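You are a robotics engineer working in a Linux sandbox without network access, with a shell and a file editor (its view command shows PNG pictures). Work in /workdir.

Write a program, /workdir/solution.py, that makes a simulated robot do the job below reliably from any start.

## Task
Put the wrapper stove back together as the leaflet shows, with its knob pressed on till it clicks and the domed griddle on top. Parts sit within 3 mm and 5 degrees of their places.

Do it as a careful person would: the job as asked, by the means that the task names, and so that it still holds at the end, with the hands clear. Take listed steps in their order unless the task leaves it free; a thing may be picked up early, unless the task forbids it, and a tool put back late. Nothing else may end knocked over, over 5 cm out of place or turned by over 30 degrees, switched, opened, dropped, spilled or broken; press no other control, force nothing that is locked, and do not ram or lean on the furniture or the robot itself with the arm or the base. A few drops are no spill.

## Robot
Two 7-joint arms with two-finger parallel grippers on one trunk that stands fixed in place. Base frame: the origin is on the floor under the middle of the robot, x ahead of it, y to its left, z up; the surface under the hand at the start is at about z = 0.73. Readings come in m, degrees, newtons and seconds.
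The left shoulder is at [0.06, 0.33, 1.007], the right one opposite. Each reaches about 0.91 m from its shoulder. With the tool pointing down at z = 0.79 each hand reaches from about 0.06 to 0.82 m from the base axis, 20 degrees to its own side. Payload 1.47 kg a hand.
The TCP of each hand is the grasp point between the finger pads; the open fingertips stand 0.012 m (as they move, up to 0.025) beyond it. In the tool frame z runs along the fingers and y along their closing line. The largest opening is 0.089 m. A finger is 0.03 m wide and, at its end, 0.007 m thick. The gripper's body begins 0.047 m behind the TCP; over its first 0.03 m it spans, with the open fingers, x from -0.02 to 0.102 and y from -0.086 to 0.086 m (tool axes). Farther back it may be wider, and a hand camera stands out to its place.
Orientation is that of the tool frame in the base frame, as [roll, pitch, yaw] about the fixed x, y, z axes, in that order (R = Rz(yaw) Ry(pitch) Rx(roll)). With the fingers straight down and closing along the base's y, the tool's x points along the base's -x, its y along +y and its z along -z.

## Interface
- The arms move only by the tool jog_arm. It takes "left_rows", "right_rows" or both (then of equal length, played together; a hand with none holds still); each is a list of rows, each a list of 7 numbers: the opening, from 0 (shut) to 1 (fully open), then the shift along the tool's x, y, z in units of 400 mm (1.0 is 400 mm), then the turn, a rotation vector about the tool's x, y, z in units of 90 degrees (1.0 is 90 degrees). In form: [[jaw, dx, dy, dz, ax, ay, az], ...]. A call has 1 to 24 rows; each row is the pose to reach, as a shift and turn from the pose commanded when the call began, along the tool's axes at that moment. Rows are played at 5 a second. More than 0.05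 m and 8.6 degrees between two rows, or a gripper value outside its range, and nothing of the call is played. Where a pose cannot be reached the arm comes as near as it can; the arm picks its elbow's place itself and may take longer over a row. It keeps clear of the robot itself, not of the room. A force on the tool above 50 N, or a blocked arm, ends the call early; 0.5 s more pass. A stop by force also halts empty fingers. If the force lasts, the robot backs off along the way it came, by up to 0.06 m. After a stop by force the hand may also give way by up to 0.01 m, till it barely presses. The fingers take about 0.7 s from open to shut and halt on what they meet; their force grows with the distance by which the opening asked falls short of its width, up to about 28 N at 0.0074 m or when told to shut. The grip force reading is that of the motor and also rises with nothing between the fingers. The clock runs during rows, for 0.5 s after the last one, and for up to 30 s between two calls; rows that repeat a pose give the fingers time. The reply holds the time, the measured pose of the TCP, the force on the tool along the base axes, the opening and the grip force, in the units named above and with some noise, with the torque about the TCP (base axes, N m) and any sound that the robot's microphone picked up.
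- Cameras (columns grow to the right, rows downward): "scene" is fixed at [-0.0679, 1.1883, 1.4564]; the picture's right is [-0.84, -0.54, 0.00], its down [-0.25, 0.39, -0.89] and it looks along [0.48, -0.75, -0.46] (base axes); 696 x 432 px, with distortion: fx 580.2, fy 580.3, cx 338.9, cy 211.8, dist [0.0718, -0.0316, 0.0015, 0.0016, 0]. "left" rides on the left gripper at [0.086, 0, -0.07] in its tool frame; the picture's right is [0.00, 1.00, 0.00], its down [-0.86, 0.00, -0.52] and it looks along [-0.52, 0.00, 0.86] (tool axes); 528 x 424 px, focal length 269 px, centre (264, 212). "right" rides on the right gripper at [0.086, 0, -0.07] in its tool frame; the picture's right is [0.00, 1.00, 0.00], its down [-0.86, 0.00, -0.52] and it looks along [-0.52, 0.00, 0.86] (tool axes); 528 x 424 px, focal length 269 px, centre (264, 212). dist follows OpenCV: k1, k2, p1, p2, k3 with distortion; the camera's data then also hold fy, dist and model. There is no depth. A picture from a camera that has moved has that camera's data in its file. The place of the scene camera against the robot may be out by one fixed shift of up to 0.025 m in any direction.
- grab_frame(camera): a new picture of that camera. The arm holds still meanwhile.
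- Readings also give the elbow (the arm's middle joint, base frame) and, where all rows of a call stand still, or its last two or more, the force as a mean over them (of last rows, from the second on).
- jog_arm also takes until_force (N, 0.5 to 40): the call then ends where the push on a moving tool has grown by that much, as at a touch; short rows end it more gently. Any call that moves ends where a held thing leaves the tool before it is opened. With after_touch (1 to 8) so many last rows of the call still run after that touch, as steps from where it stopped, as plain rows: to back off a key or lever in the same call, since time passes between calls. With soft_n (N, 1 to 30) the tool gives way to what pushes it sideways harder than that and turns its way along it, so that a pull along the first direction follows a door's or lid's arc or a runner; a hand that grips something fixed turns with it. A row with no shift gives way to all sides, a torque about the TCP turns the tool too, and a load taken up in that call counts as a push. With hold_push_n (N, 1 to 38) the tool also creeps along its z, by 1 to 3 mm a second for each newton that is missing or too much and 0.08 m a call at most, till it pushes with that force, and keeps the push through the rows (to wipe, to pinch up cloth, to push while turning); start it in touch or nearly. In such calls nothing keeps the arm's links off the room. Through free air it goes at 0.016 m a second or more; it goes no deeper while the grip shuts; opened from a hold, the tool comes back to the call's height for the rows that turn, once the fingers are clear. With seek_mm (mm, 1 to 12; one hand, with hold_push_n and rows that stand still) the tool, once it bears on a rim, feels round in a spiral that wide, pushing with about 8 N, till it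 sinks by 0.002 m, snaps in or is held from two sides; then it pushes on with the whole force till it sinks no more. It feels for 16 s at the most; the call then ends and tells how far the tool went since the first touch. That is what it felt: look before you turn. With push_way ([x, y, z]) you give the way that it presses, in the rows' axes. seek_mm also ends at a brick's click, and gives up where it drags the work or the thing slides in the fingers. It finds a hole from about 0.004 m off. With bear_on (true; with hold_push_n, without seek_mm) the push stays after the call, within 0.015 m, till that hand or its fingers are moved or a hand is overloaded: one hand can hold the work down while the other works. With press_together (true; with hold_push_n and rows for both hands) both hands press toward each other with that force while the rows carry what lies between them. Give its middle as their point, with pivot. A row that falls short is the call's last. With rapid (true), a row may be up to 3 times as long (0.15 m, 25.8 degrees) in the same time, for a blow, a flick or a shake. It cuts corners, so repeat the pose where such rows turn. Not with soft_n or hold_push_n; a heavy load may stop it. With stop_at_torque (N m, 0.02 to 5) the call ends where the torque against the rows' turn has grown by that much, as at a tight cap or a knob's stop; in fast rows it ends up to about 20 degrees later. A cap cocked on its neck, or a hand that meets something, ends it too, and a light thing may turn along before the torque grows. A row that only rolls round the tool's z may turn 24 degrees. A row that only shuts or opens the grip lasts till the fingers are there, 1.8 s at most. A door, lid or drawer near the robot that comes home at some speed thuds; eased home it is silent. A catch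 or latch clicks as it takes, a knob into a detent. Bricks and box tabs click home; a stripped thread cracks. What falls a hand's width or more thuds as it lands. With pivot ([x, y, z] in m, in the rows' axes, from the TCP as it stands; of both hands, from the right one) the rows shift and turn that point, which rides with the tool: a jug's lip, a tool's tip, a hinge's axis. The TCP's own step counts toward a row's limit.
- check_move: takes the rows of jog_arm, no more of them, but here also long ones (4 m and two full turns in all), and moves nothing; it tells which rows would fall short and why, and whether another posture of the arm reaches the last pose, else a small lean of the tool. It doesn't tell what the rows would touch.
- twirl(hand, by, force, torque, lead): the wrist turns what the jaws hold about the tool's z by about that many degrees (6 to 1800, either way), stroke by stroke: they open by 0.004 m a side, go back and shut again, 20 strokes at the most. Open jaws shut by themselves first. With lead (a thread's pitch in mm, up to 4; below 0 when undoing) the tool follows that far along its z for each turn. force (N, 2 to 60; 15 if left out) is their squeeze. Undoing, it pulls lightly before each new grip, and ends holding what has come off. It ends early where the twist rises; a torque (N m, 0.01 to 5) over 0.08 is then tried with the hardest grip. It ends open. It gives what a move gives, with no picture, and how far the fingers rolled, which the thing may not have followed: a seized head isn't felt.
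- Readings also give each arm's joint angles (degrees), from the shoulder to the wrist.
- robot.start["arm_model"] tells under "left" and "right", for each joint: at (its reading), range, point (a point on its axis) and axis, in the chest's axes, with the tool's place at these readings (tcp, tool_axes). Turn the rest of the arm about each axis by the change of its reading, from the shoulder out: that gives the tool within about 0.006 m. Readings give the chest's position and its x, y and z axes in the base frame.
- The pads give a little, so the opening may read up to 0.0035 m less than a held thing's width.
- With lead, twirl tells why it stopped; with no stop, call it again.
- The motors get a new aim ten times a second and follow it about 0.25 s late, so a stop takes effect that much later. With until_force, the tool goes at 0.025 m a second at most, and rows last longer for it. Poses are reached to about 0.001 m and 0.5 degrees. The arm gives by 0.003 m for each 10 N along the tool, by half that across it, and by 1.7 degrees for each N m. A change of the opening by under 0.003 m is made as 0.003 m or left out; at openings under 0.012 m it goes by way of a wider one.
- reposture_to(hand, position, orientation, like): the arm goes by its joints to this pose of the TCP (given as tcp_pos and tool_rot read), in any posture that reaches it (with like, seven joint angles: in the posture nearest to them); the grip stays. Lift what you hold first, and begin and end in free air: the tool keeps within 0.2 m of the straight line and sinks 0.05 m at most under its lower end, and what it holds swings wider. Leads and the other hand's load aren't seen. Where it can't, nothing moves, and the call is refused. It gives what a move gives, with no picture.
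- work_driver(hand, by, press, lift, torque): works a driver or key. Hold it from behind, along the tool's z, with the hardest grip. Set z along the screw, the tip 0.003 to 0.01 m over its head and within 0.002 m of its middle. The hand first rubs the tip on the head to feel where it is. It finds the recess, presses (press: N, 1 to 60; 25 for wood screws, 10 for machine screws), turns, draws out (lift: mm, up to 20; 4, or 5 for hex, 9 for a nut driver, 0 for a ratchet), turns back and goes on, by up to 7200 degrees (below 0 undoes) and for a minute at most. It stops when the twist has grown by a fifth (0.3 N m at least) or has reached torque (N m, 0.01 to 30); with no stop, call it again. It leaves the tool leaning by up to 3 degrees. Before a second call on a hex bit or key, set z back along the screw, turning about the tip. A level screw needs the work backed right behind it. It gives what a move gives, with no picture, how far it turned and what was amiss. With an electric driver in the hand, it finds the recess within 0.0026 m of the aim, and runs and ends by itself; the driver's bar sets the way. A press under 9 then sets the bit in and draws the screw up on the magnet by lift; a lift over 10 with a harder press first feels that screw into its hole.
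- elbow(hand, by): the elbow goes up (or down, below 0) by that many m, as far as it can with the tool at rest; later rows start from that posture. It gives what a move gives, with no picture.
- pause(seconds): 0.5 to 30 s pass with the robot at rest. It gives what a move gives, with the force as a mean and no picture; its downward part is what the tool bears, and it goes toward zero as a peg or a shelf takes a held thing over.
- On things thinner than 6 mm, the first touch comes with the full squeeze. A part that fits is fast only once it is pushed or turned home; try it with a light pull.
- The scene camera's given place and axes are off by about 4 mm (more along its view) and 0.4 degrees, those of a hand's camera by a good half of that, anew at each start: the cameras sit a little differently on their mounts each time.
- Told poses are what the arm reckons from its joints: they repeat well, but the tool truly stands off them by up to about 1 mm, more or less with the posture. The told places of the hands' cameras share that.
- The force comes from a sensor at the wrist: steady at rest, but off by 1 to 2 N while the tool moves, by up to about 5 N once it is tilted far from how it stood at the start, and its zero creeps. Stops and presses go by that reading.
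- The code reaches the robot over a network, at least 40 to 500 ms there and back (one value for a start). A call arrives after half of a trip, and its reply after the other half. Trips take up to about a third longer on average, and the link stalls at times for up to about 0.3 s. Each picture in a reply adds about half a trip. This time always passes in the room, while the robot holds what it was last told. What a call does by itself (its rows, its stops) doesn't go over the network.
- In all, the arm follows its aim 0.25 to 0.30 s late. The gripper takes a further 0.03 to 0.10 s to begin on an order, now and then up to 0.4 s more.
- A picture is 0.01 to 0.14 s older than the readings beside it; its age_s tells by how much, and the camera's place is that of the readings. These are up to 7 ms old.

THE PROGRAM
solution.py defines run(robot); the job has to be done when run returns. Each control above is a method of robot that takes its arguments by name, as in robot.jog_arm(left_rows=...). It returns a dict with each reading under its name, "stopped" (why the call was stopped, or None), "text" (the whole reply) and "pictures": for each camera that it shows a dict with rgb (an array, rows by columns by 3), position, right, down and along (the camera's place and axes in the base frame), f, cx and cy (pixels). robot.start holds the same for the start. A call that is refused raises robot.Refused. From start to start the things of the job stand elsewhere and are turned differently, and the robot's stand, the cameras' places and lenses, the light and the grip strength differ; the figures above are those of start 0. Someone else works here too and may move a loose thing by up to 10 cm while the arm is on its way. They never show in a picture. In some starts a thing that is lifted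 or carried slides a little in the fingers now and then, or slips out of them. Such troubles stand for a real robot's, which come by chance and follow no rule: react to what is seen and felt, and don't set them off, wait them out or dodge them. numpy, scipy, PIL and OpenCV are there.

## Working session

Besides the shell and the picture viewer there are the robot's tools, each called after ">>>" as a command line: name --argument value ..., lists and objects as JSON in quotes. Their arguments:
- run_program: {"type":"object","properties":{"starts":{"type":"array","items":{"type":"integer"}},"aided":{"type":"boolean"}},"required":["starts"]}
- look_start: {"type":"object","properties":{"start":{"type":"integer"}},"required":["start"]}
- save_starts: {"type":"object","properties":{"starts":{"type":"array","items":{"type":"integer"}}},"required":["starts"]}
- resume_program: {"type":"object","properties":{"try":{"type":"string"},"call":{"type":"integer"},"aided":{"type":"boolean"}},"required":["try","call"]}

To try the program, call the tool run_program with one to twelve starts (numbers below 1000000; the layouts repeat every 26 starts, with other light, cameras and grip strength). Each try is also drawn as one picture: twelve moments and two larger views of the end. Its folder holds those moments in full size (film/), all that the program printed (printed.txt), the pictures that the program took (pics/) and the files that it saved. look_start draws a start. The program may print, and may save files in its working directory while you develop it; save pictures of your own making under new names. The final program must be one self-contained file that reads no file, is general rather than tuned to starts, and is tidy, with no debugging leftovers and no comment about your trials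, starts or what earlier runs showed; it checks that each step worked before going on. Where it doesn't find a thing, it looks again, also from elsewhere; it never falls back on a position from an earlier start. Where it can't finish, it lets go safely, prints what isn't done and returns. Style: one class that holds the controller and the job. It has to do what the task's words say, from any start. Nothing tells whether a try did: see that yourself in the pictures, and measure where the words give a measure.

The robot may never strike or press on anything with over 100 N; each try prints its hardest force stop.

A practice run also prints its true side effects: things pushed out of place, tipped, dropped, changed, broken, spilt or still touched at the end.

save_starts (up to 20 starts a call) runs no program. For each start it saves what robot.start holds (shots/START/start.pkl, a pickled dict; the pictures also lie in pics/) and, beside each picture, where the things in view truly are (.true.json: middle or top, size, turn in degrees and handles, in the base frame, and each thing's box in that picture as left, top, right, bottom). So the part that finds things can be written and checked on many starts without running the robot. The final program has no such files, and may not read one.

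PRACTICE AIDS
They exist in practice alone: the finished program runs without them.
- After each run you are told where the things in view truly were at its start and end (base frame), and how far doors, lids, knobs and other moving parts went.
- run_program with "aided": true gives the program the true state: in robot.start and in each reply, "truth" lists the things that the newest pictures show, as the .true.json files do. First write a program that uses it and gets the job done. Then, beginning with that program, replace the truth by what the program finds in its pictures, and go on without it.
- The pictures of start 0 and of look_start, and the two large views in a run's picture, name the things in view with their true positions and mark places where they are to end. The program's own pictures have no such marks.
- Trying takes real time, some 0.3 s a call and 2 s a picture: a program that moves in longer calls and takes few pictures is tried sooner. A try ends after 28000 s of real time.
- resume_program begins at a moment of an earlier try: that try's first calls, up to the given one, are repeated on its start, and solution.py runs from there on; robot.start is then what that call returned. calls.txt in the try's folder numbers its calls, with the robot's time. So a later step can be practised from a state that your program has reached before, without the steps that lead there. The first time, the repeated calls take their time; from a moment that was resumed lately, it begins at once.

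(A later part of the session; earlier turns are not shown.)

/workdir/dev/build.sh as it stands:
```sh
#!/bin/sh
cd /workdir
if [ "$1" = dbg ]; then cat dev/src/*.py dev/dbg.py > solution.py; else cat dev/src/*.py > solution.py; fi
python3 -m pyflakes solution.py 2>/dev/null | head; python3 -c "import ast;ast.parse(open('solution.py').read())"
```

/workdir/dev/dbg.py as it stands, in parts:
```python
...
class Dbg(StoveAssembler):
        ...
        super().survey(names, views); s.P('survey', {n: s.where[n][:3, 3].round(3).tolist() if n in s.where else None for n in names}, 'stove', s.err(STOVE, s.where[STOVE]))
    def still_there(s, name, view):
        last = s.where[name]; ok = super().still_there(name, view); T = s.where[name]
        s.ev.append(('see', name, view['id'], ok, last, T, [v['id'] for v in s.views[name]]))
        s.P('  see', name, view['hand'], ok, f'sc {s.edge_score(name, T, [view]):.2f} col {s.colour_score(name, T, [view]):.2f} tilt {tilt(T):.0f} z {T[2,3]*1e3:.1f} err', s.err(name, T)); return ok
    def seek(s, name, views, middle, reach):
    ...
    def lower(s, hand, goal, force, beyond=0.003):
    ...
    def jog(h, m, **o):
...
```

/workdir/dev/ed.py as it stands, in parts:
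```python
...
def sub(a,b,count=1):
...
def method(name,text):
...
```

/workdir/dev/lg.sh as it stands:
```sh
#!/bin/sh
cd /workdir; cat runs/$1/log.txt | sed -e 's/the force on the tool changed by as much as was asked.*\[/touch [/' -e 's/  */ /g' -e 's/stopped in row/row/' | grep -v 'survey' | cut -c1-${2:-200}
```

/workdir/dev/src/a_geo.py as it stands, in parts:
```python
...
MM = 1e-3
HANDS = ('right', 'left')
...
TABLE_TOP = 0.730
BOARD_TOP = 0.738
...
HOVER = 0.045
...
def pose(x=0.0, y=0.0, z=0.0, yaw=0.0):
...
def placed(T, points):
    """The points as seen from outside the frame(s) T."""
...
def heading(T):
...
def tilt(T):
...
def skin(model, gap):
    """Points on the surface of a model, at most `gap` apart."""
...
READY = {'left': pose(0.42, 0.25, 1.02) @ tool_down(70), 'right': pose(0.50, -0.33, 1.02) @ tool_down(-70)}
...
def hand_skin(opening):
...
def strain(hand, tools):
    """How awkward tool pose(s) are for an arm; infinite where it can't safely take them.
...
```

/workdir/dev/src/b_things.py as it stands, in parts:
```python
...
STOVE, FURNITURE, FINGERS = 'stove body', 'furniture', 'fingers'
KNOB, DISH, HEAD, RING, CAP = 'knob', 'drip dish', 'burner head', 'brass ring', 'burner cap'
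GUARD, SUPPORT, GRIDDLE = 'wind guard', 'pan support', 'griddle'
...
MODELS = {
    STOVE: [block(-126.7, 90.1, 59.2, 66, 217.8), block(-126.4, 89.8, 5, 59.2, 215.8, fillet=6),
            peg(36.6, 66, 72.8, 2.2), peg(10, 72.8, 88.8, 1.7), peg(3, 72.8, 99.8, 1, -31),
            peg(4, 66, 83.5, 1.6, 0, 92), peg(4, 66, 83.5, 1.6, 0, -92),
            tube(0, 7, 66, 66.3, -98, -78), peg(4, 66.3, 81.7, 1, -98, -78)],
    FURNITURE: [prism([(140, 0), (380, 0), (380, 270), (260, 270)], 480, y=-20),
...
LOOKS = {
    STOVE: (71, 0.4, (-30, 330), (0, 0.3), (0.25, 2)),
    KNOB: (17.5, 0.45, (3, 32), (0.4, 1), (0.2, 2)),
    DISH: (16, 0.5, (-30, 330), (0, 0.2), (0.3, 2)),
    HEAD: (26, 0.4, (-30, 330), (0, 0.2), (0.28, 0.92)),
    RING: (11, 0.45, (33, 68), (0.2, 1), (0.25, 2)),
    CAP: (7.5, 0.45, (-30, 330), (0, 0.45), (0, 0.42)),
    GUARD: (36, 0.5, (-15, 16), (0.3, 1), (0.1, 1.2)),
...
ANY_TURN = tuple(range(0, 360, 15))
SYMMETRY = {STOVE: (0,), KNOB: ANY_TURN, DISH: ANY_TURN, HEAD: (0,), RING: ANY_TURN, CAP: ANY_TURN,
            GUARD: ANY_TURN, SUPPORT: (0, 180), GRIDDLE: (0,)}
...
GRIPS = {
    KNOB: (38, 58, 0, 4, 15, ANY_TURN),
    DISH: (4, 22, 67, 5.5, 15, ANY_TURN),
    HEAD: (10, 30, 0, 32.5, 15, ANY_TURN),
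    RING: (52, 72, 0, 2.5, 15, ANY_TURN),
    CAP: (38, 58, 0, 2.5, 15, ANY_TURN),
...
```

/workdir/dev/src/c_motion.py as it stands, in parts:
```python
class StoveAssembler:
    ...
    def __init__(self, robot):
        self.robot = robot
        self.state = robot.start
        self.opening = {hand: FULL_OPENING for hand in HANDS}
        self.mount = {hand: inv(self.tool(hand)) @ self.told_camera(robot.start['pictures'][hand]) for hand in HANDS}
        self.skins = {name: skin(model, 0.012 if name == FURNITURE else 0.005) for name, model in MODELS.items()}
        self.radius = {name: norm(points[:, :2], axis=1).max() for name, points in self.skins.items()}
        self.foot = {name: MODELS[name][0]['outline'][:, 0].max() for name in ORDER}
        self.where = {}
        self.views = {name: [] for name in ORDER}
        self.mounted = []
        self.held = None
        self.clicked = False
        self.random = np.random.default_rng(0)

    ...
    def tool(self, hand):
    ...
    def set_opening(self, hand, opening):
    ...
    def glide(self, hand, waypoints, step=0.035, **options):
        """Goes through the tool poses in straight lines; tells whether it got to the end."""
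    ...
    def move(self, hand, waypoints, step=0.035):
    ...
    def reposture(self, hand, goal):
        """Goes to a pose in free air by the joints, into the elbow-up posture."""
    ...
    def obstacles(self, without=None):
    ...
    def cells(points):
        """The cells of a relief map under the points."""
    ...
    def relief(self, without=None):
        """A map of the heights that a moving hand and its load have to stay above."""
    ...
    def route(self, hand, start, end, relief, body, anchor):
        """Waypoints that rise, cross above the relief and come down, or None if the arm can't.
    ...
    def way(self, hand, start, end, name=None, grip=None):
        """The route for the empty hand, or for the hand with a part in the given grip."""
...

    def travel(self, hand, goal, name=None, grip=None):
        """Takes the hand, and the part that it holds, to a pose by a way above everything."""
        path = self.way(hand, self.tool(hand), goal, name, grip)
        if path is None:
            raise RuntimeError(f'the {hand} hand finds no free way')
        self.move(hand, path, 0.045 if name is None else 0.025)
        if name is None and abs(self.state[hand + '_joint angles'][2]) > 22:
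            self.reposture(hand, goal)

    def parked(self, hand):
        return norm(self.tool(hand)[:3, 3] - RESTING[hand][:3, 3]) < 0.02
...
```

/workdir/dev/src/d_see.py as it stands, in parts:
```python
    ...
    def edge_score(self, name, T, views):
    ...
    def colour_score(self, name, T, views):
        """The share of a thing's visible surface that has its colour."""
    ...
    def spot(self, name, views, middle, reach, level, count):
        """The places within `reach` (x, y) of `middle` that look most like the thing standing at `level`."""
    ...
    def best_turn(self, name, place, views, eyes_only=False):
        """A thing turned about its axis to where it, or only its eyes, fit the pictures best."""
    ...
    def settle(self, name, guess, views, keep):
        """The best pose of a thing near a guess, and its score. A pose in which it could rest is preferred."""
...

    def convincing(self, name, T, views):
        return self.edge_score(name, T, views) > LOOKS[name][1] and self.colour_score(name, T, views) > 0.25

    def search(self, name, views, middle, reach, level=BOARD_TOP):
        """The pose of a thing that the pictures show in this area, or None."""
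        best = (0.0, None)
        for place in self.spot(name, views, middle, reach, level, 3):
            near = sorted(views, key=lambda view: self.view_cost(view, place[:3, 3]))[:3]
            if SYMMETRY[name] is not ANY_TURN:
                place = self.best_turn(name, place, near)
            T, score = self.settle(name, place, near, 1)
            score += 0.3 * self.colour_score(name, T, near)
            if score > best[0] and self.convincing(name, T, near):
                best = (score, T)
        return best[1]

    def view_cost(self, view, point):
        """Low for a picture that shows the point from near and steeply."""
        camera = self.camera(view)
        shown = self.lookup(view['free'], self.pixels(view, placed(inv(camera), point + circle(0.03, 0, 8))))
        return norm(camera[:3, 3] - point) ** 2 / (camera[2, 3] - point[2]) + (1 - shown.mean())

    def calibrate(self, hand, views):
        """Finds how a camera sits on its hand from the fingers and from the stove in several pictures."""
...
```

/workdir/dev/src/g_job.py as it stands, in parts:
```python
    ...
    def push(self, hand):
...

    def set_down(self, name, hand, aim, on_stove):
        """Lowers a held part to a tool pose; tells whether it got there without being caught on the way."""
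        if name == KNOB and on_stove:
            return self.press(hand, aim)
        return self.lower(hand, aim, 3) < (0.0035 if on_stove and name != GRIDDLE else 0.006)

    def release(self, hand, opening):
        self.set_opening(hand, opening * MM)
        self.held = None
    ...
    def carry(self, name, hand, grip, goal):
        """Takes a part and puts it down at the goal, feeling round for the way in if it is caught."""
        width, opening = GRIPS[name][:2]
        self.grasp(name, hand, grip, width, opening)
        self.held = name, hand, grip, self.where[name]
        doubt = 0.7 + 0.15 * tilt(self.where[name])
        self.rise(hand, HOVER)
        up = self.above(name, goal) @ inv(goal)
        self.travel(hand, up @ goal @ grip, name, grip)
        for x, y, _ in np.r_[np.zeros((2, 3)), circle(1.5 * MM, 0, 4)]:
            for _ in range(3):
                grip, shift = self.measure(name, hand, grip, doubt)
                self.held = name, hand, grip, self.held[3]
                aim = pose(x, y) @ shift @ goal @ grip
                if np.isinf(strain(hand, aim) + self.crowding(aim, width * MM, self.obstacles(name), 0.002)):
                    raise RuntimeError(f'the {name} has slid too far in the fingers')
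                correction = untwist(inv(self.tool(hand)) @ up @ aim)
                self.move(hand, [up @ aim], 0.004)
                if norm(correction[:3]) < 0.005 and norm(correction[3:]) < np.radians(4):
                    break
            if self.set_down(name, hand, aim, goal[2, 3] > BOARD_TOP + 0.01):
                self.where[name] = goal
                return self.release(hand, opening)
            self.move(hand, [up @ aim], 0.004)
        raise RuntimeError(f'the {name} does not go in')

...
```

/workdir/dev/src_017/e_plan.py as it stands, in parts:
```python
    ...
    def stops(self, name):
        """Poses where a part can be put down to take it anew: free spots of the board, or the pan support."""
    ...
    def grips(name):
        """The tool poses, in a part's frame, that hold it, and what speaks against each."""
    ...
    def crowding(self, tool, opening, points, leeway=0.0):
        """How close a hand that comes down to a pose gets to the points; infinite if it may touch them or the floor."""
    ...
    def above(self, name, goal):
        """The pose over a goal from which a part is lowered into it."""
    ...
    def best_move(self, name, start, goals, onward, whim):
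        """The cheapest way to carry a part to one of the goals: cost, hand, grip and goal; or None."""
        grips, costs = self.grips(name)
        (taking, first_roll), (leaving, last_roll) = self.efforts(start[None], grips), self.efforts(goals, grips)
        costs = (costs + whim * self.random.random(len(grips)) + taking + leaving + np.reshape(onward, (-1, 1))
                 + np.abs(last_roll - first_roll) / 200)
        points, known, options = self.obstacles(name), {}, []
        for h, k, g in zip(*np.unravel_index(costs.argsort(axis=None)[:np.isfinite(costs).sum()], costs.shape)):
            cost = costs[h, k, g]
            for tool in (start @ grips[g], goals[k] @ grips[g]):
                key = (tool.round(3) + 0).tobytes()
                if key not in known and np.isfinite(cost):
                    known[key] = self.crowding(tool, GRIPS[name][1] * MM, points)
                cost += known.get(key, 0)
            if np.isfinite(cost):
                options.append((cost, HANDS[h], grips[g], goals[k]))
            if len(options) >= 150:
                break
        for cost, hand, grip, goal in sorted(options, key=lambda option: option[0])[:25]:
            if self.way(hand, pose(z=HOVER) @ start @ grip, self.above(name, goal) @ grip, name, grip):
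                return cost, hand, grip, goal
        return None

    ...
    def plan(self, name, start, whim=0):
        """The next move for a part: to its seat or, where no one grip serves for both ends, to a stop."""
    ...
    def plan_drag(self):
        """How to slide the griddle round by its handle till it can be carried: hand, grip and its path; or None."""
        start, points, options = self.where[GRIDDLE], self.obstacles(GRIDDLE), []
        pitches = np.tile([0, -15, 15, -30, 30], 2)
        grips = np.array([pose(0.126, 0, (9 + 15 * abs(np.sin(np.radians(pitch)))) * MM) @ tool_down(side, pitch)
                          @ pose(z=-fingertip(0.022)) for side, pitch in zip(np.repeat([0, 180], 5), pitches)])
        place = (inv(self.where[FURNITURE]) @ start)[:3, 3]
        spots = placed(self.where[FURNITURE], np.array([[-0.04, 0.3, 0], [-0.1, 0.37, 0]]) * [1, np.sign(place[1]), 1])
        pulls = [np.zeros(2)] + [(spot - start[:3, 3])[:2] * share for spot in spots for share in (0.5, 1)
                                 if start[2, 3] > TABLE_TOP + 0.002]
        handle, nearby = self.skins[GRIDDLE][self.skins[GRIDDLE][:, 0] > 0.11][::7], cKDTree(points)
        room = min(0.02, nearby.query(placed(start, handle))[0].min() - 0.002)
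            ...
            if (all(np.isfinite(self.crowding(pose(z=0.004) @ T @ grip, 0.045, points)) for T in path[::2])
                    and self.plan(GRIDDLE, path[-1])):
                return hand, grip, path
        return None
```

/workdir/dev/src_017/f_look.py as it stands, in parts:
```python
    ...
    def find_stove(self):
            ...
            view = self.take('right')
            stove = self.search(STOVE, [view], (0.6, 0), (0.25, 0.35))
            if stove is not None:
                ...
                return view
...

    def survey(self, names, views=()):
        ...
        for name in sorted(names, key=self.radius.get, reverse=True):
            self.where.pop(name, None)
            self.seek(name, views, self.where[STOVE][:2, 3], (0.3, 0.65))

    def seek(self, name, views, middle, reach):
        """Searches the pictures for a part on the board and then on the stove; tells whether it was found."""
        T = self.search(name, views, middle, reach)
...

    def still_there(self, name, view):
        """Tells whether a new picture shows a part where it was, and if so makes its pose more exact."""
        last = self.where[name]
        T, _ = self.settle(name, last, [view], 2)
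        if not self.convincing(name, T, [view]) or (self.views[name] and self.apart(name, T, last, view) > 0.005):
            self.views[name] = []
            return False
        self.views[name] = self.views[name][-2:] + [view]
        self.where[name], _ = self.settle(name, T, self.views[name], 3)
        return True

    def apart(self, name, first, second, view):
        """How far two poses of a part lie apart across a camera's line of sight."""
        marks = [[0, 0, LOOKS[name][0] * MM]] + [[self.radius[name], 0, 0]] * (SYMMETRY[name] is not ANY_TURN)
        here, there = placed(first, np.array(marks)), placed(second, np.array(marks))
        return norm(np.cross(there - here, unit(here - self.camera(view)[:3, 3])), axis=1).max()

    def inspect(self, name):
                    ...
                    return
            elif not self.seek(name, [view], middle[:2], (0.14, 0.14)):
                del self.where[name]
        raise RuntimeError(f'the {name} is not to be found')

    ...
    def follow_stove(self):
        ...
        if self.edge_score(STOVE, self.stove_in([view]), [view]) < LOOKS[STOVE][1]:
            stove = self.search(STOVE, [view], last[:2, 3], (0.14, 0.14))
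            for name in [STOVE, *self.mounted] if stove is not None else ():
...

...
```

```bash
cd /workdir && dev/lg.sh 017_start7 190 | grep -A16 'CARRY burner cap' | cut -c1-190; dev/lg.sh 017_start8 190 | grep -A32 'CARRY burner cap' | head -40| cut -c1-190
```

```text
[140 t343 p35] CARRY burner cap right yaw 135>165 pitch 0 [ 437. -373. 738.] > [ 638. -114. 846.]
[143 t349 p36] see burner cap right True sc 0.73 col 0.79 tilt 0 z 738.5 err [-0.1 -0.5 0.5 0. 0. ]
[146 t355 p36] lower gap 0.5 xy [ 0.2 -0.5] F [0.1, -0.4, 0.4] w 0.0581
[151 t366 p37] held burner cap slide [-1.7 0.2 0.9] [ 0.2 0.7 -4. ] sc 0.47/0.74 err [-0.3 -0.9 0. 1. 0. ] stove [ 0.6 -0.8 0.6 0.1 -0.1] rel [-0.9 -0.1]
 call 153 row 10 (right hand): touch []
[153 t371 p37] lower gap 6.4 xy [-0.8 0.4] F [-0.9, -0.2, -0.8] w 0.0376
[155 t373 p38] held burner cap slide [ 0.5 -0.1 -0.3] [ 0.1 -0.1 0.2] sc 0.49/0.76 err [-0.8 -0.9 0.3 -0.8 0. ] stove [ 0.4 -0.7 0.6 0.1 -0.1] rel [-1.2 -0.2]
 call 157 row 11 (right hand): touch []
[157 t377 p38] lower gap 6.3 xy [-0.5 0.3] F [-0.2, -0.3, -0.6] w 0.0376
[159 t379 p39] held burner cap slide [ 0.3 -0. -0.2] [ 0. -0.1 0.1] sc 0.51/0.76 err [-0.2 0.1 0.2 -0.8 0. ] stove [ 0.5 -0.5 0.5 0.1 -0.1] rel [-0.6 0.6]
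 call 161 row 9 (right hand): touch []
[161 t383 p39] lower gap 9.1 xy [ 0.2 -0.4] F [-0.3, -0.4, 0.5] w 0.0376
[163 t385 p40] held burner cap slide [ 0.2 -0. -0.1] [ 0. -0.1 0. ] sc 0.50/0.75 err [ 0.2 -0.5 0.3 -0.8 0. ] stove [ 0.3 -0.7 0.3 0. -0.1] rel [-0.1 0.2]
 call 165 row 14 (right hand): touch []
[165 t390 p40] lower gap 0.5 xy [ 0.3 -0.1] F [0.1, -0.9, 0.7] w 0.0376
[170 t397 p41] see burner cap right True sc 0.80 col 0.55 tilt 0 z 845.9 err [ 0.4 -0.8 -0.1 0. 0. ]
[172 t402 p42] see burner cap right True sc 0.79 col 0.48 tilt 0 z 846.0 err [ 0.4 -1. 0. 0. 0. ]
[153 t414 p34] CARRY burner cap right yaw -24>-30 pitch 0 [ 422. -107. 738.] > [638. -14. 846.]
[160 t434 p35] see burner cap right True sc 0.52 col 0.83 tilt 18 z 736.0 err [-0.7 -0.4 -1.4 -5.6 0. ]
[163 t442 p35] lower gap 0.2 xy [-0.3 0.3] F [-0.1, 0.1, -0.2] w 0.058
[168 t453 p36] held burner cap slide [ 0.7 0. -0.5] [-0. -4.2 0. ] sc 0.53/0.77 err [ 0.5 -0.8 -0.9 -0. 0. ] stove [-0.3 -0.7 0.3 0. -0.1] rel [ 0.8 -0.1]
[170 t456 p37] held burner cap slide [-0.2 0.3 0.8] [ 0.4 -1.8 9.9] sc 0.42/0.79 err [ 1.3 -1.5 -2.4 1.3 0. ] stove [-0.4 -1.1 0.2 0.1 -0.1] rel [ 1.7 -0.4]
[172 t458 p38] held burner cap slide [ 1.2 0.1 -2.4] [-0.7 3. -1.8] sc 0.52/0.80 err [-1.1 -0.4 0.7 -0.1 0. ] stove [-0.4 -0.7 0.3 0.1 -0.1] rel [-0.7 0.3]
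[172 t458 p38] LETGO RuntimeError: the burner cap has slid too far in the fingers
 call 176 row 9 (right hand): touch []
[176 t474 p38] lower gap 8.7 xy [-0.5 -0.2] F [-0.4, 0.4, -0.3] w 0.0375
[180 t481 p39] see burner cap right True sc 0.76 col 0.87 tilt 18 z 735.9 err [-0.5 -1.1 -1.5 -5.9 0. ]
[182 t486 p40] see burner cap right True sc 0.65 col 0.82 tilt 22 z 736.1 err [-0.4 -1.2 -1.5 -1.8 0. ]
[184 t491 p41] follow [0. 0.] [-0.5 -1.3 0. 0. -0.1]
[184 t491 p41] CARRY burner cap left yaw -179>-120 pitch 0 [ 424. -110. 736.] > [638. -14. 846.]
[190 t508 p42] see burner cap left True sc 0.57 col 0.78 tilt 18 z 736.8 err [-0.5 -0.7 -0.6 -5.6 0. ]
[193 t516 p42] lower gap -0.1 xy [0.2 0.2] F [0.0, 0.0, -0.1] w 0.0577
[198 t527 p43] held burner cap slide [-1.7 -0.1 -0.8] [-0.4 6. 1.9] sc 0.51/0.85 err [-0.5 -0.7 0.3 -0.2 0. ] stove [-0.2 -0.5 0.7 0. -0.1] rel [-0.3 -0.2]
[200 t529 p44] held burner cap slide [ 0.1 -0. -0. ] [ 0.1 -0. -0.3] sc 0.49/0.79 err [-0.5 -0.6 0.4 0.2 0. ] stove [ 0.2 -0.5 0.7 0. -0. ] rel [-0.6 -0.1]
 call 202 row 14 (left hand): touch []
[202 t536 p44] lower gap 0.2 xy [0. 0.4] F [-0.3, 0.1, 0.0] w 0.0375
[206 t542 p45] see burner cap left True sc 0.88 col 0.35 tilt 0 z 846.0 err [-0.1 -0.7 -0. 0. 0. ]
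[209 t550 p46] see burner cap left True sc 0.88 col 0.32 tilt 0 z 846.1 err [-0.2 -0.3 0.1 0. 0. ]
[209 t550 p46] seated burner cap True [0.3 1. 0.3] tilt 0.0 yaw 59.9 TRUE off [-0. -0. 0.2 -0. -0. ]
[211 t556 p47] see wind guard left True sc 0.90 col 0.46 tilt 0 z 738.0 err [-0.3 0.1 -0. 0. 0. ]
[213 t562 p48] see wind guard left True sc 0.89 col 0.42 tilt 0 z 738.1 err [-0.1 -0.1 0.1 0. 0. ]
[213 t562 p48] CARRY wind guard left yaw 120>90 pitch 0 [482. 357. 738.] > [638. -14. 808.]
[216 t571 p49] see wind guard left True sc 0.90 col 0.54 tilt 0 z 738.1 err [-0.1 -0. 0.1 0. 0. ]
[219 t579 p49] lower gap 0.5 xy [0.7 0. ] F [-0.1, 0.2, -0.1] w 0.022
[224 t592 p50] held wind guard slide [-0.1 0.2 0.6] [-0.3 -0.1 -0.1] sc 0.87/0.72 err [ 0.9 0.3 -0.6 0.4 0. ] stove [-0.3 -0.2 0.8 0.1 -0.1] rel [1.2 0.5]
 call 226 row 15 (left hand): touch []
[226 t599 p50] lower gap -0.5 xy [ 0.3 -0. ] F [0.1, 0.0, 0.2] w 0.0047
[230 t606 p51] see wind guard left True sc 0.95 col 0.44 tilt 0 z 807.9 err [-0.5 -0.1 -0.1 0. 0. ]
[232 t612 p52] see wind guard left True sc 0.95 col 0.36 tilt 0 z 808.0 err [-0.4 -0.2 -0. 0. 0. ]
[232 t612 p52] seated wind guard True [0.1 1.2 0.4] tilt 0.0 yaw -30.0 TRUE off [-0. -0. 0.4 -0. -0. ]
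[234 t619 p53] see pan support left True sc 0.79 col 0.64 tilt 0 z 738.1 err [-0.1 -0.4 0.1 0. 0.4]
[237 t627 p54] see pan support left True sc 0.79 col 0.66 tilt 0 z 738.0 err [ 0.5 -0.2 0. 0. 0.4]
[237 t627 p54] CARRY pan support left yaw -166>-135 pitch 0 [713. 339. 738.] > [638. -14. 804.]
[240 t639 p55] see pan support left True sc 0.83 col 0.64 tilt 0 z 738.5 err [ 0. -0.4 0.5 0. 0.4]
[243 t650 p55] lower gap -0.0 xy [-0.3 -0.3] F [-0.1, -0.1, 0.0] w 0.0698
[248 t664 p56] held pan support slide [ 0. -0.4 5.1] [ 1.2 -0.3 0. ] sc 0.79/0.78 err [-0.1 0. 1.2 0.4 -0.3] stove [-0.1 -0.3 0.6 0. -0. ] rel [-0. 0.3]
[250 t667 p57] held pan support slide [-0.1 -0.1 0.2] [-0.1 0.1 -0. ] sc 0.82/0.78 err [-0.5 0.2 0.9 0.2 0.2] stove [-0.1 -0.3 0.4 0. -0.1] rel [-0.3 0.5]
```

```bash
cd /workdir && sed -n 148,156p runs/017_start7/calls.txt; cat > solution.py <<'E'
import numpy as np
def run(robot):
    def rep(tag,o):
        print(tag,o['right_tcp_pos'],o['right_tool_rot'],o['right_contact_force'],o['right_grip_width'],round(o['t'],1),'|',o['stopped'],'|',[l[:300] for l in o['text'].split('\n') if not l.startswith(('left','right','chest','t:'))][:4])
    def cap():
        o=robot.grab_frame(camera='right'); print('   ',[(t['name'],t['centre'],t['tilt']) for t in o['truth'] if t['name'] in('burner cap','burner head')])
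    def row(x=0,y=0,z=0): return [0,x/400,y/400,z/400,0,0,0]
    cap()
    o=robot.jog_arm(right_rows=[row()]); z0=o['right_tcp_pos'][2]
    for dx,dy in ((2.5,0),(-5,1.5),(0,-3)):
        o=robot.jog_arm(right_rows=[row(dx,dy)]*2); cap()
        o=robot.jog_arm(right_rows=[row(z=2*k) for k in range(1,19)],until_force=3); rep('touch',o)
        o=robot.jog_arm(right_rows=[row()]*2,hold_push_n=8,seek_mm=6); rep('seek',o); cap()
        up=(z0-o['right_tcp_pos'][2])*1e3
        o=robot.jog_arm(right_rows=[row(z=-up*k/6) for k in (1,2,3,4,5,6,6)]); rep('up',o); cap()
E
```

```text
148 359.1 s jog_arm
149 364.2 s jog_arm
150 366.5 s jog_arm
151 366.6 s grab_frame
152 368.3 s jog_arm
153 370.9 s jog_arm
154 372.8 s jog_arm
155 373.0 s grab_frame
156 374.6 s jog_arm
```

>>> resume_program --try "017_start7" --call 152 --aided true

```text
start 7: the program ran to its end; ended at 402 s after 23 calls; force stops 0; side effects: stove cap is still touched; picture: runs/018_start7/film.png
truly, at the start (base frame, m): drip dish middle [0.505, 0.094, 0.746], turned -90.0 degrees; burner head middle [0.696, -0.303, 0.761], turned 174.0 degrees; brass flame ring middle [0.421, -0.115, 0.743], turned -130.0 degrees; burner cap middle [0.437, -0.372, 0.746], turned 34.0 degrees; red wind guard middle [0.466, 0.263, 0.756], turned -90.0 degrees; pan support middle [0.738, 0.269, 0.777], turned 39.0 degrees; domed wrapper griddle middle [0.688, -0.524, 0.752], turned -41.0 degrees; gas knob middle [0.631, -0.32, 0.748], turned 162.0 degrees; stove body middle [0.628, -0.113, 0.788], turned -90.0 degrees; white prep board middle [0.595, -0.113, 0.734], turned -90.0 degrees
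truly, at the end (base frame, m): drip dish middle [0.638, -0.112, 0.812], turned -104.0 degrees; burner head middle [0.63, -0.113, 0.834], turned -90.0 degrees; brass flame ring middle [0.638, -0.113, 0.84], turned -173.0 degrees; burner cap middle [0.636, -0.114, 0.878], turned 57.0 degrees; red wind guard middle [0.466, 0.263, 0.756], turned -90.0 degrees; pan support middle [0.738, 0.269, 0.777], turned 39.0 degrees; domed wrapper griddle middle [0.688, -0.524, 0.752], turned -41.0 degrees; gas knob middle [0.54, -0.191, 0.816], turned 176.0 degrees; stove body middle [0.628, -0.113, 0.788], turned -90.0 degrees; white prep board middle [0.595, -0.113, 0.734], turned -90.0 degrees; stove leaflet middle [0.928, -0.116, 0.863], turned -92.0 degrees
 | None | []
    [('burner head', [0.63, -0.113, 0.834], 0), ('burner cap', [0.639, -0.114, 0.878], 0)]
    [('burner head', [0.63, -0.113, 0.834], 0), ('burner cap', [0.633, -0.113, 0.878], 0)]
touch [0.6354, -0.1143, 0.8821] [-179.9, 0.4, -18.4] [1.5, 0.4, 0.1] 0.0376 383.4 | stopped in row 10 (right hand): the force on the tool changed by as much as was asked; the commanded pose now lies on the row's line, as far along as the tool got | ["stopped in row 10 (right hand): the force on the tool changed by as much as was asked; the commanded pose now lies on the row's line, as far along as the tool got"]
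seek [0.6376, -0.1139, 0.8724] [-179.9, 0.1, -18.4] [1.0, -0.1, 1.1] 0.0376 386.4 | stopped in row 2 (right hand): it sank and bears again, or is held from two sides; the commanded pose is now the measured one | ['the right tool went since the first touch: [0.0014, -0.0001, -0.009]', 'stopped in row 2 (right hand): it sank and bears again, or is held from two sides; the commanded pose is now the measured one']
    [('burner head', [0.63, -0.113, 0.834], 0), ('burner cap', [0.637, -0.113, 0.854], 0)]
up [0.6372, -0.1138, 0.8959] [-180.0, 0.1, -18.4] [0.2, -0.4, -0.5] 0.0376 388.7 | None | []
    [('burner head', [0.63, -0.113, 0.834], 0), ('burner cap', [0.637, -0.113, 0.878], 0)]
    [('burner head', [0.63, -0.113, 0.834], 0), ('burner cap', [0.638, -0.11, 0.878], 0)]
touch [0.6388, -0.1121, 0.8814] [-180.0, 0.1, -18.4] [0.1, -1.4, 0.0] 0.0376 392.9 | stopped in row 10 (right hand): the force on the tool changed by as much as was asked; the commanded pose now lies on the row's line, as far along as the tool got | ["stopped in row 10 (right hand): the force on the tool changed by as much as was asked; the commanded pose now lies on the row's line, as far along as the tool got"]
seek [0.6367, -0.1142, 0.8728] [-179.0, -1.0, -18.5] [1.3, -0.3, -0.3] 0.0376 399.6 | stopped in row 2 (right hand): it sank and bears again, or is held from two sides; the commanded pose is now the measured one | ['the right tool went since the first touch: [-0.0024, -0.0018, 0.0004]', 'stopped in row 2 (right hand): it sank and bears again, or is held from two sides; the commanded pose is now the measured one']
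    [('burner head', [0.63, -0.113, 0.834], 1), ('burner cap', [0.636, -0.113, 0.855], 1)]
up [0.6362, -0.1148, 0.8962] [-179.0, -1.0, -18.5] [0.2, -0.6, -0.5] 0.0376 402.0 | None | []
    [('burner head', [0.63, -0.113, 0.834], 0), ('burner cap', [0.636, -0.114, 0.878], 1)]
```

```bash
cd /workdir && cat > /tmp/e.py <<'E'
import sys; sys.path.insert(0,'dev')
from ed import *
sub("CAP: (7.5, 0.45,","CAP: (7.5, 0.6,")
method('relief','''    def relief(self, without=None, margin=0.015):
        """A map of the heights that a moving hand and its load have to stay above."""
        points = self.obstacles(without)
        heights = np.full((600, 600), BOARD_TOP + 0.075, np.float32)
        np.maximum.at(heights, self.cells(points), points[:, 2])
        size = 2 * round(margin / 0.005) + 1
        return cv2.dilate(heights, cv2.getStructuringElement(cv2.MORPH_ELLIPSE, (size, size))) + 0.012
''')
method('way','''    def way(self, hand, start, end, opening, name=None, grip=None, margin=0.015):
        """The route for the empty hand, or for the hand with a part in the given grip; `opening` is in mm."""
        body, anchor = hand_skin(opening * MM), np.zeros(3)
        if name is not None:
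            body, anchor = np.r_[body, placed(inv(grip), self.skins[name][::3])], inv(grip)[:3, 3]
        return self.route(hand, start, end, self.relief(name, margin), body, anchor)
''')
method('travel','''    def travel(self, hand, goal, name=None, grip=None):
        """Takes the hand, and the part that it holds, to a pose by a way above everything."""
        trip = hand, self.tool(hand), goal, round(self.state[hand + '_grip_width'] / MM), name, grip
        path = self.way(*trip) or self.way(*trip, margin=0.005)
        if path is None:
            raise RuntimeError(f'the {hand} hand finds no free way')
        self.move(hand, path, 0.045 if name is None else 0.025)
        if name is None and abs(self.state[hand + '_joint angles'][2]) > 22:
            self.reposture(hand, goal)
''')
sub('''            if self.way(hand, pose(z=HOVER) @ start @ grip, self.above(name, goal) @ grip, name, grip):
''','''            hover = pose(z=HOVER) @ start @ grip
            if (self.way(hand, hover, self.above(name, goal) @ grip, width, name, grip)
                    and self.way(hand, READY[hand], hover, opening)):
''')
sub('''        grips, costs = self.grips(name)
        (taking, first_roll)''','''        (grips, costs), (width, opening) = self.grips(name), GRIPS[name][:2]
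        (taking, first_roll)''')
sub("self.crowding(tool, GRIPS[name][1] * MM, points)","self.crowding(tool, opening * MM, points)")
sub('''                    and self.plan(GRIDDLE, path[-1])):''','''                    and all(self.way(hand, READY[hand], pose(z=HOVER) @ T @ grip, 45) for T in path[[0, -1]])
                    and self.plan(GRIDDLE, path[-1])):''')
method('search','''    def search(self, name, views, middle, reach, level=BOARD_TOP):
        """The score and the pose of a thing that the pictures show in this area; 0 and None if they don't."""
        best = (0.0, None)
        for place in self.spot(name, views, middle, reach, level, 3):
            near = sorted(views, key=lambda view: self.view_cost(view, place[:3, 3]))[:3]
            if SYMMETRY[name] is not ANY_TURN:
                place = self.best_turn(name, place, near)
            T, edge = self.settle(name, place, near, 1)
            colour = self.colour_score(name, T, near)
            if edge > LOOKS[name][1] and colour > 0.2 and (name == STOVE or not self.buried(T)):
                best = max(best, (edge + 0.3 * colour, T), key=lambda option: option[0])
        return best

    def buried(self, T):
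        """Whether a pose lies inside the stove or the table."""
        point = (inv(self.where[STOVE]) @ T)[:3, 3]
        corners = skin(MODELS[STOVE][:1], 1)
        inside = (point[:2] > corners.min(0)[:2]).all() and (point < corners.max(0) - [0, 0, 0.008]).all()
        return inside or T[2, 3] < TABLE_TOP - 0.008
''')
method('convincing','')
sub("stove = self.search(STOVE, [view], (0.6, 0), (0.25, 0.35))","_, stove = self.search(STOVE, [view], (0.6, 0), (0.25, 0.35))")
sub("stove = self.search(STOVE, [view], last[:2, 3], (0.14, 0.14))","_, stove = self.search(STOVE, [view], last[:2, 3], (0.14, 0.14))")
method('seek','''    def seek(self, name, views, middle, reach, levels=(0.069, 0.1, 0.132)):
        """Searches the pictures for a part on the board and at levels on the stove; tells whether it was found."""
        self.where.pop(name, None)
        finds = [self.search(name, views, middle, reach)]
        finds += [self.search(name, views, self.where[STOVE][:2, 3], (0.13, 0.13), BOARD_TOP + z) for z in levels]
        score, T = max(finds, key=lambda find: find[0])
        if score:
            self.where[name] = T
        return bool(score)
''')
sub('''            self.where.pop(name, None)
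            self.seek(name, views, self.where[STOVE][:2, 3], (0.3, 0.65))
''','''            self.seek(name, views, self.where[STOVE][:2, 3], (0.3, 0.65), name in self.handled)
''')
sub('''    def seek(self, name, views, middle, reach, levels=(0.069, 0.1, 0.132)):
        """Searches the pictures for a part on the board and at levels on the stove; tells whether it was found."""''','''    def seek(self, name, views, middle, reach):
        """Searches the pictures for a part, also on the stove once it has been handled; tells whether it is found."""''')
sub('''        finds += [self.search(name, views, self.where[STOVE][:2, 3], (0.13, 0.13), BOARD_TOP + z) for z in levels]
''','''        for level in (0.069, 0.1, 0.132) if name in self.handled else ():
            finds.append(self.search(name, views, self.where[STOVE][:2, 3], (0.13, 0.13), BOARD_TOP + level))
''')
sub("(0.3, 0.65), name in self.handled)","(0.3, 0.65))")
sub("        self.mounted = []\n","        self.mounted = []\n        self.handled = set()\n")
sub('''            elif not self.seek(name, [view], middle[:2], (0.14, 0.14)):
                del self.where[name]
''','''            else:
                self.seek(name, [view], middle[:2], (0.14, 0.14))
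''')
method('still_there','''    def still_there(self, name, view):
        """Tells whether a new picture shows a part about where it was, and if so makes its pose more exact.

        The pictures before it count too, as long as they agree with it.
        """
        views, self.views[name] = self.views[name][-2:] + [view], []
        T, score = self.settle(name, self.where[name], [view], 2)
        if score < LOOKS[name][1] or self.colour_score(name, T, [view]) < 0.1:
            return False
        self.where[name], self.views[name] = T, [view]
        if len(views) > 1:
            T, _ = self.settle(name, T, views, 3)
            if self.edge_score(name, T, [view]) > score - 0.15:
                self.where[name], self.views[name] = T, views
        return True
''')
method('apart','')
method('press','''    def feel_in(self, name, hand, aim, beyond):
        """Lowers a held part to a tool pose on the stove; tells whether it got there.

        If it is caught on the way, a part that is held round its middle feels for the way in.
        """
        if self.lower(hand, aim, 3, beyond) > 0.0035 and GRIPS[name][2] == 0:
            down = -self.tool(hand)[2, :3]
            self.jog(hand, [np.eye(4)] * 2, hold_push_n=8, seek_mm=5, push_way=down.tolist())
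        return self.tool(hand)[2, 3] - aim[2, 3] < 0.0035

    def press(self, hand, seat):
        """Pushes the knob down in small steps till it clicks, then eases off; tells whether it is home."""
        step = pose(*-0.002 * self.tool(hand)[2, :3])
        for _ in range(16):
            if self.clicked or self.push(hand) > 32:
                break
            self.jog(hand, [step] * 2)
            self.clicked = 'snap' in self.state['text']
        self.clicked |= bool(self.push(hand) > 32 and self.tool(hand)[2, 3] < seat[2, 3] + 0.002)
        for _ in range(10):
            if self.push(hand) > 5:
                self.jog(hand, [inv(step)] * 2)
        return self.clicked
''')
method('set_down','''    def set_down(self, name, hand, aim, on_stove):
        """Lowers a held part to a tool pose; tells whether it got there without being caught on the way."""
        if name == GRIDDLE or not on_stove:
            return self.lower(hand, aim, 3) < 0.006
        if name == KNOB:
            return self.feel_in(name, hand, pose(z=0.005) @ aim, 0) and self.press(hand, aim)
        return self.feel_in(name, hand, aim, 0.003)
''')
sub('''        self.held = name, hand, grip, self.where[name]
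''','''        self.held = name, hand, grip, self.where[name]
        self.handled.add(name)
''')
method('let_go','''    def put_aside(self, name, hand, grip, origin):
        """Puts down a part that can't go in: where it lay before or, if that was no good place, on a free spot."""
        places = np.r_[origin[None], self.stops(name)[:0 if name == GRIDDLE else None]]
        costs = strain(hand, places @ grip) + norm(places - origin, axis=(1, 2))
        costs += 10 * ((tilt(places) > 8) | (places[:, 2, 3] > BOARD_TOP + 0.01))
        place, points = origin, self.obstacles(name)
        for k in costs.argsort()[:12]:
            if np.isfinite(costs[k] + self.crowding(places[k] @ grip, GRIPS[name][1] * MM, points, 0.006)):
                place = places[k]
                break
        self.travel(hand, self.above(name, place) @ grip, name, grip)
        if self.state[hand + '_grip_width'] > 0.002:
            self.lower(hand, place @ grip, 3, 0.012)
        self.where[name] = place

    def let_go(self):
        """Puts down what is still held, opens the fingers and lifts the hands clear."""
        if self.held:
            (name, hand, grip, origin), self.held = self.held, None
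            self.where[name] = self.tool(hand) @ inv(grip)
            if self.state[hand + '_grip_width'] > 0.002:
                self.put_aside(name, hand, grip, origin)
        for hand in HANDS:
            if not self.parked(hand):
                self.set_opening(hand, self.state[hand + '_grip_width'] + 0.016)
                self.glide(hand, [pose(z=HOVER) @ self.tool(hand)], 0.008)
''')
E
python3 /tmp/e.py; grep -n "self.way(" dev/src/*.py; grep -n "def seek" -A3 dev/dbg.py
```

```text
dev/src/c_motion.py:134:        path = self.way(*trip) or self.way(*trip, margin=0.005)
dev/src/e_plan.py:80:            if (self.way(hand, hover, self.above(name, goal) @ grip, width, name, grip)
dev/src/e_plan.py:81:                    and self.way(hand, READY[hand], hover, opening)):
dev/src/e_plan.py:120:                    and all(self.way(hand, READY[hand], pose(z=HOVER) @ T @ grip, 45) for T in path[[0, -1]])
36:    def seek(s, name, views, middle, reach):
37-        ok = super().seek(name, views, middle, reach)
38-        if len(views) < 3 or not ok: s.P('  seek', name, ok, s.err(name, s.where[name]) if ok else '')
39-        return ok
```

```bash
cd /workdir && cat > /tmp/e.py <<'E'
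import sys; sys.path.insert(0,'dev')
from ed import *
method('put_aside','''    def refuge(self, name, hand, grip, origin):
        """Where to put a part that can't go in: where it lay before or, if that was no good place, on a free spot."""
        if name == GRIDDLE:
            return origin
        places, points = np.r_[origin[None], self.stops(name)], self.obstacles(name)
        costs = strain(hand, places @ grip) + norm(places - origin, axis=(1, 2))
        costs += 10 * ((tilt(places) > 8) | (places[:, 2, 3] > BOARD_TOP + 0.01))
        for k in costs.argsort()[:12]:
            if np.isfinite(costs[k] + self.crowding(places[k] @ grip, GRIPS[name][1] * MM, points, 0.006)):
                return places[k]
        return origin
''')
method('let_go','''    def let_go(self):
        """Puts down what is still held, opens the fingers and lifts the hands clear."""
        if self.held:
            (name, hand, grip, origin), self.held = self.held, None
            if self.state[hand + '_grip_width'] > 0.002:
                over = self.above(name, self.refuge(name, hand, grip, origin)) @ grip
                self.glide(hand, self.way(hand, self.tool(hand), over, GRIPS[name][0], name, grip, 0.005) or [], 0.025)
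            T = self.tool(hand) @ inv(grip)
            if self.state[hand + '_grip_width'] > 0.002:
                T[2, 3] = TABLE_TOP + self.lower(hand, pose(z=TABLE_TOP - T[2, 3]) @ T @ grip, 3)
            else:
                T = pose(*T[:2, 3], BOARD_TOP, heading(T))
            self.where[name] = T
        for hand in HANDS:
            if not self.parked(hand):
                self.set_opening(hand, self.state[hand + '_grip_width'] + 0.016)
                self.glide(hand, [pose(z=HOVER) @ self.tool(hand)], 0.008)
''')
E
python3 /tmp/e.py; cat dev/lay.py | head -20; (ulimit -v 3000000; timeout 550 python3 dev/t7.py 0 01234567 8,13,17,20,3,14 | cut -c1-260)
```

```text
exec(open('dev/harness.py').read())
import json
def layout(s):
    th={}
    for c in ('scene','left','right'):
        for t in json.load(open(f'shots/{s}/pics/000_{c}.true.json'))['things']: th[t['name']]=t
    return {TN[k]:t for k,t in th.items() if k in TN}
if __name__=='__main__':
    for s in range(26):
        L=layout(s); print(s,' '.join(f"{n.split()[-1][:4]}({L[n]['centre'][0]:.2f},{L[n]['centre'][1]:.2f}"+(f",y{L[n]['yaw']:.0f}" if n in (HEAD,SUPPORT,GRIDDLE) else '')+(f",t{L[n]['tilt']:.0f}" if L[n]['tilt']>1 else '')+')' if n in L else n[:4]+'-' for n in (STOVE,)+ORDER))
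```

```bash
cd /workdir && dev/build.sh dbg
```

```text
(no output)
```

>>> run_program --starts '[8,13,17,20,3,14]' --aided true

```text
start 8: the program ran to its end; ended at 1066 s after 365 calls; force stops 0; side effects: none; picture: runs/019_start8/film.png
truly, at the start (base frame, m): drip dish middle [0.476, 0.194, 0.746], turned -94.0 degrees; burner head middle [0.73, -0.224, 0.761], turned 6.0 degrees; brass flame ring middle [0.418, -0.184, 0.742], turned 108.0 degrees; burner cap middle [0.421, -0.107, 0.745], turned 177.0 degrees; red wind guard middle [0.482, 0.357, 0.756], turned -176.0 degrees; pan support middle [0.713, 0.339, 0.777], turned -121.0 degrees; domed wrapper griddle middle [0.736, -0.461, 0.747], turned -38.0 degrees; gas knob middle [0.434, -0.044, 0.748], turned -97.0 degrees; stove body middle [0.628, -0.013, 0.788], turned -90.0 degrees; white prep board middle [0.595, -0.013, 0.734], turned -90.0 degrees
truly, at the end (base frame, m): drip dish middle [0.637, -0.013, 0.812], turned -108.0 degrees; burner head middle [0.631, -0.013, 0.834], turned -90.0 degrees; brass flame ring middle [0.638, -0.013, 0.84], turned -108.0 degrees; burner cap middle [0.638, -0.013, 0.854], turned 148.0 degrees; red wind guard middle [0.637, -0.013, 0.826], turned 157.0 degrees; pan support middle [0.638, -0.013, 0.843], turned -90.0 degrees; domed wrapper griddle middle [0.638, 0.039, 0.886], turned 91.0 degrees; gas knob middle [0.54, -0.091, 0.816], turned -112.0 degrees
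Starting afresh: the right arm was held up: it fell short.
Starting afresh: the left arm was held up: stopped in row 7 (left hand): the held thing left the tool; the commanded pose is now the measured one.
The stove is put together.

start 13: the program ran to its end; ended at 667 s after 275 calls; force stops 0; side effects: none; picture: runs/019_start13/film.png
truly, at the start (base frame, m): drip dish middle [0.505, 0.044, 0.746], turned -90.0 degrees; burner head middle [0.462, -0.511, 0.761], turned 104.0 degrees; brass flame ring middle [0.599, -0.336, 0.743], turned 42.0 degrees; burner cap middle [0.436, -0.063, 0.746], turned 29.0 degrees; red wind guard middle [0.454, 0.194, 0.756], turned 176.0 degrees; pan support middle [0.664, 0.258, 0.777], turned 30.0 degrees; domed wrapper griddle middle [0.746, -0.559, 0.751], turned 41.0 degrees; gas knob middle [0.436, -0.344, 0.748], turned 2.0 degrees; stove body middle [0.628, -0.163, 0.788], turned -90.0 degrees; white prep board middle [0.595, -0.163, 0.734], turned -90.0 degrees
truly, at the end (base frame, m): drip dish middle [0.638, -0.163, 0.812], turned -105.0 degrees; burner head middle [0.631, -0.163, 0.834], turned -89.0 degrees; brass flame ring middle [0.638, -0.163, 0.84], turned 73.0 degrees; burner cap middle [0.638, -0.163, 0.854], turned 13.0 degrees; red wind guard middle [0.638, -0.164, 0.826], turned 133.0 degrees; pan support middle [0.638, -0.162, 0.843], turned 90.0 degrees; domed wrapper griddle middle [0.639, -0.11, 0.886], turned 90.0 degrees; gas knob middle [0.54, -0.241, 0.816], turned 16.0 degrees
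Starting afresh: the right arm was held up: it fell short.
The stove is put together.

start 17: the program ran to its end; ended at 282 s after 89 calls; force stops 0; side effects: none; picture: runs/019_start17/film.png
truly, at the start (base frame, m): drip dish middle [0.425, 0.247, 0.746], turned -2.0 degrees; burner head middle [0.399, -0.141, 0.761], turned -169.0 degrees; brass flame ring middle [0.552, -0.237, 0.743], turned 13.0 degrees; burner cap middle [0.655, -0.245, 0.746], turned -156.0 degrees; red wind guard middle [0.456, 0.405, 0.756], turned 86.0 degrees; pan support middle [0.629, 0.243, 0.777], turned -92.0 degrees; domed wrapper griddle middle [0.577, -0.456, 0.752], turned -69.0 degrees; gas knob middle [0.368, -0.336, 0.746], turned 151.0 degrees; stove body middle [0.578, -0.013, 0.788], turned -90.0 degrees; white prep board middle [0.545, -0.013, 0.734], turned -90.0 degrees
truly, at the end (base frame, m): drip dish middle [0.425, 0.247, 0.746], turned -2.0 degrees; burner head middle [0.399, -0.141, 0.761], turned -169.0 degrees; brass flame ring middle [0.552, -0.237, 0.743], turned 13.0 degrees; burner cap middle [0.655, -0.245, 0.746], turned -156.0 degrees; red wind guard middle [0.456, 0.405, 0.756], turned 86.0 degrees; pan support middle [0.629, 0.243, 0.777], turned -92.0 degrees; domed wrapper griddle middle [0.577, -0.456, 0.752], turned -69.0 degrees; gas knob middle [0.368, -0.336, 0.746], turned 151.0 degrees
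Starting afresh: the knob lies where no hand can take it.
Starting afresh: the right hand finds no free way.
Starting afresh: the knob lies where no hand can take it.
Starting afresh: the knob lies where no hand can take it.
Starting afresh: the knob lies where no hand can take it.
Starting afresh: the right hand finds no free way.
Giving up: the knob lies where no hand can take it. Not in place: knob, drip dish, burner head, brass ring, burner cap, wind guard, pan support, griddle.

start 20: the program ran to its end; ended at 657 s after 263 calls; force stops 0; side effects: none; picture: runs/019_start20/film.png
truly, at the start (base frame, m): drip dish middle [0.526, 0.172, 0.746], turned 47.0 degrees; burner head middle [0.781, -0.246, 0.761], turned -114.0 degrees; brass flame ring middle [0.676, -0.232, 0.743], turned -64.0 degrees; burner cap middle [0.471, -0.329, 0.745], turned -172.0 degrees; red wind guard middle [0.579, 0.376, 0.756], turned 87.0 degrees; pan support middle [0.8, 0.297, 0.777], turned -65.0 degrees; domed wrapper griddle middle [0.673, -0.404, 0.752], turned -2.0 degrees; gas knob middle [0.49, -0.222, 0.748], turned 74.0 degrees; stove body middle [0.678, -0.063, 0.788], turned -90.0 degrees; white prep board middle [0.645, -0.063, 0.734], turned -90.0 degrees
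truly, at the end (base frame, m): drip dish middle [0.688, -0.063, 0.812], turned 31.0 degrees; burner head middle [0.681, -0.064, 0.834], turned -90.0 degrees; brass flame ring middle [0.688, -0.063, 0.84], turned -5.0 degrees; burner cap middle [0.688, -0.063, 0.854], turned 70.0 degrees; red wind guard middle [0.687, -0.062, 0.826], turned 43.0 degrees; pan support middle [0.688, -0.063, 0.843], turned -90.0 degrees; domed wrapper griddle middle [0.689, -0.01, 0.886], turned 90.0 degrees; gas knob middle [0.59, -0.141, 0.816], turned 74.0 degrees
Starting afresh: the right arm was held up: it fell short.
The stove is put together.

start 3: the program ran to its end; ended at 686 s after 272 calls; force stops 0; side effects: none; picture: runs/019_start3/film.png
truly, at the start (base frame, m): drip dish middle [0.505, 0.244, 0.746], turned -90.0 degrees; burner head middle [0.73, -0.169, 0.761], turned 179.0 degrees; brass flame ring middle [0.615, -0.148, 0.743], turned -90.0 degrees; burner cap middle [0.418, -0.143, 0.744], turned 82.0 degrees; red wind guard middle [0.497, 0.409, 0.756], turned -90.0 degrees; pan support middle [0.675, 0.367, 0.777], turned -90.0 degrees; domed wrapper griddle middle [0.685, -0.346, 0.752], turned 14.0 degrees; gas knob middle [0.43, -0.025, 0.748], turned 116.0 degrees; stove body middle [0.628, 0.037, 0.788], turned -90.0 degrees; white prep board middle [0.595, 0.037, 0.734], turned -90.0 degrees
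truly, at the end (base frame, m): drip dish middle [0.638, 0.038, 0.812], turned -105.0 degrees; burner head middle [0.63, 0.037, 0.834], turned -90.0 degrees; red wind guard middle [0.638, 0.038, 0.826], turned -134.0 degrees; pan support middle [0.638, 0.037, 0.843], turned -90.0 degrees; domed wrapper griddle middle [0.637, 0.09, 0.886], turned 90.0 degrees; gas knob middle [0.54, -0.041, 0.816], turned 103.0 degrees
The stove is put together.

start 14: the program ran to its end; ended at 757 s after 314 calls; force stops 0; side effects: none; picture: runs/019_start14/film.png
truly, at the start (base frame, m): drip dish middle [0.555, 0.094, 0.746], turned -90.0 degrees; burner head middle [0.518, -0.404, 0.761], turned 91.0 degrees; brass flame ring middle [0.472, -0.183, 0.743], turned 154.0 degrees; burner cap middle [0.508, -0.097, 0.746], turned 24.0 degrees; red wind guard middle [0.588, 0.322, 0.756], turned 180.0 degrees; pan support middle [0.771, 0.272, 0.777], turned 88.0 degrees; domed wrapper griddle middle [0.761, -0.533, 0.752], turned -52.0 degrees; gas knob middle [0.49, -0.293, 0.748], turned 77.0 degrees
truly, at the end (base frame, m): drip dish middle [0.687, -0.113, 0.812], turned -105.0 degrees; burner head middle [0.68, -0.113, 0.834], turned -90.0 degrees; brass flame ring middle [0.687, -0.113, 0.84], turned 116.0 degrees; burner cap middle [0.687, -0.113, 0.854], turned 9.0 degrees; red wind guard middle [0.687, -0.112, 0.826], turned 148.0 degrees; pan support middle [0.688, -0.113, 0.843], turned 90.0 degrees; domed wrapper griddle middle [0.689, -0.06, 0.886], turned 89.0 degrees; gas knob middle [0.59, -0.191, 0.816], turned 91.0 degrees
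Starting afresh: the knob has been moved.
Starting afresh: the right arm was held up: stopped in row 10 (right hand): the held thing left the tool; the commanded pose is now the measured one.
Starting afresh: the right arm was held up: stopped in row 12 (right hand): the held thing left the tool; the commanded pose is now the measured one.
The stove is put together.
```

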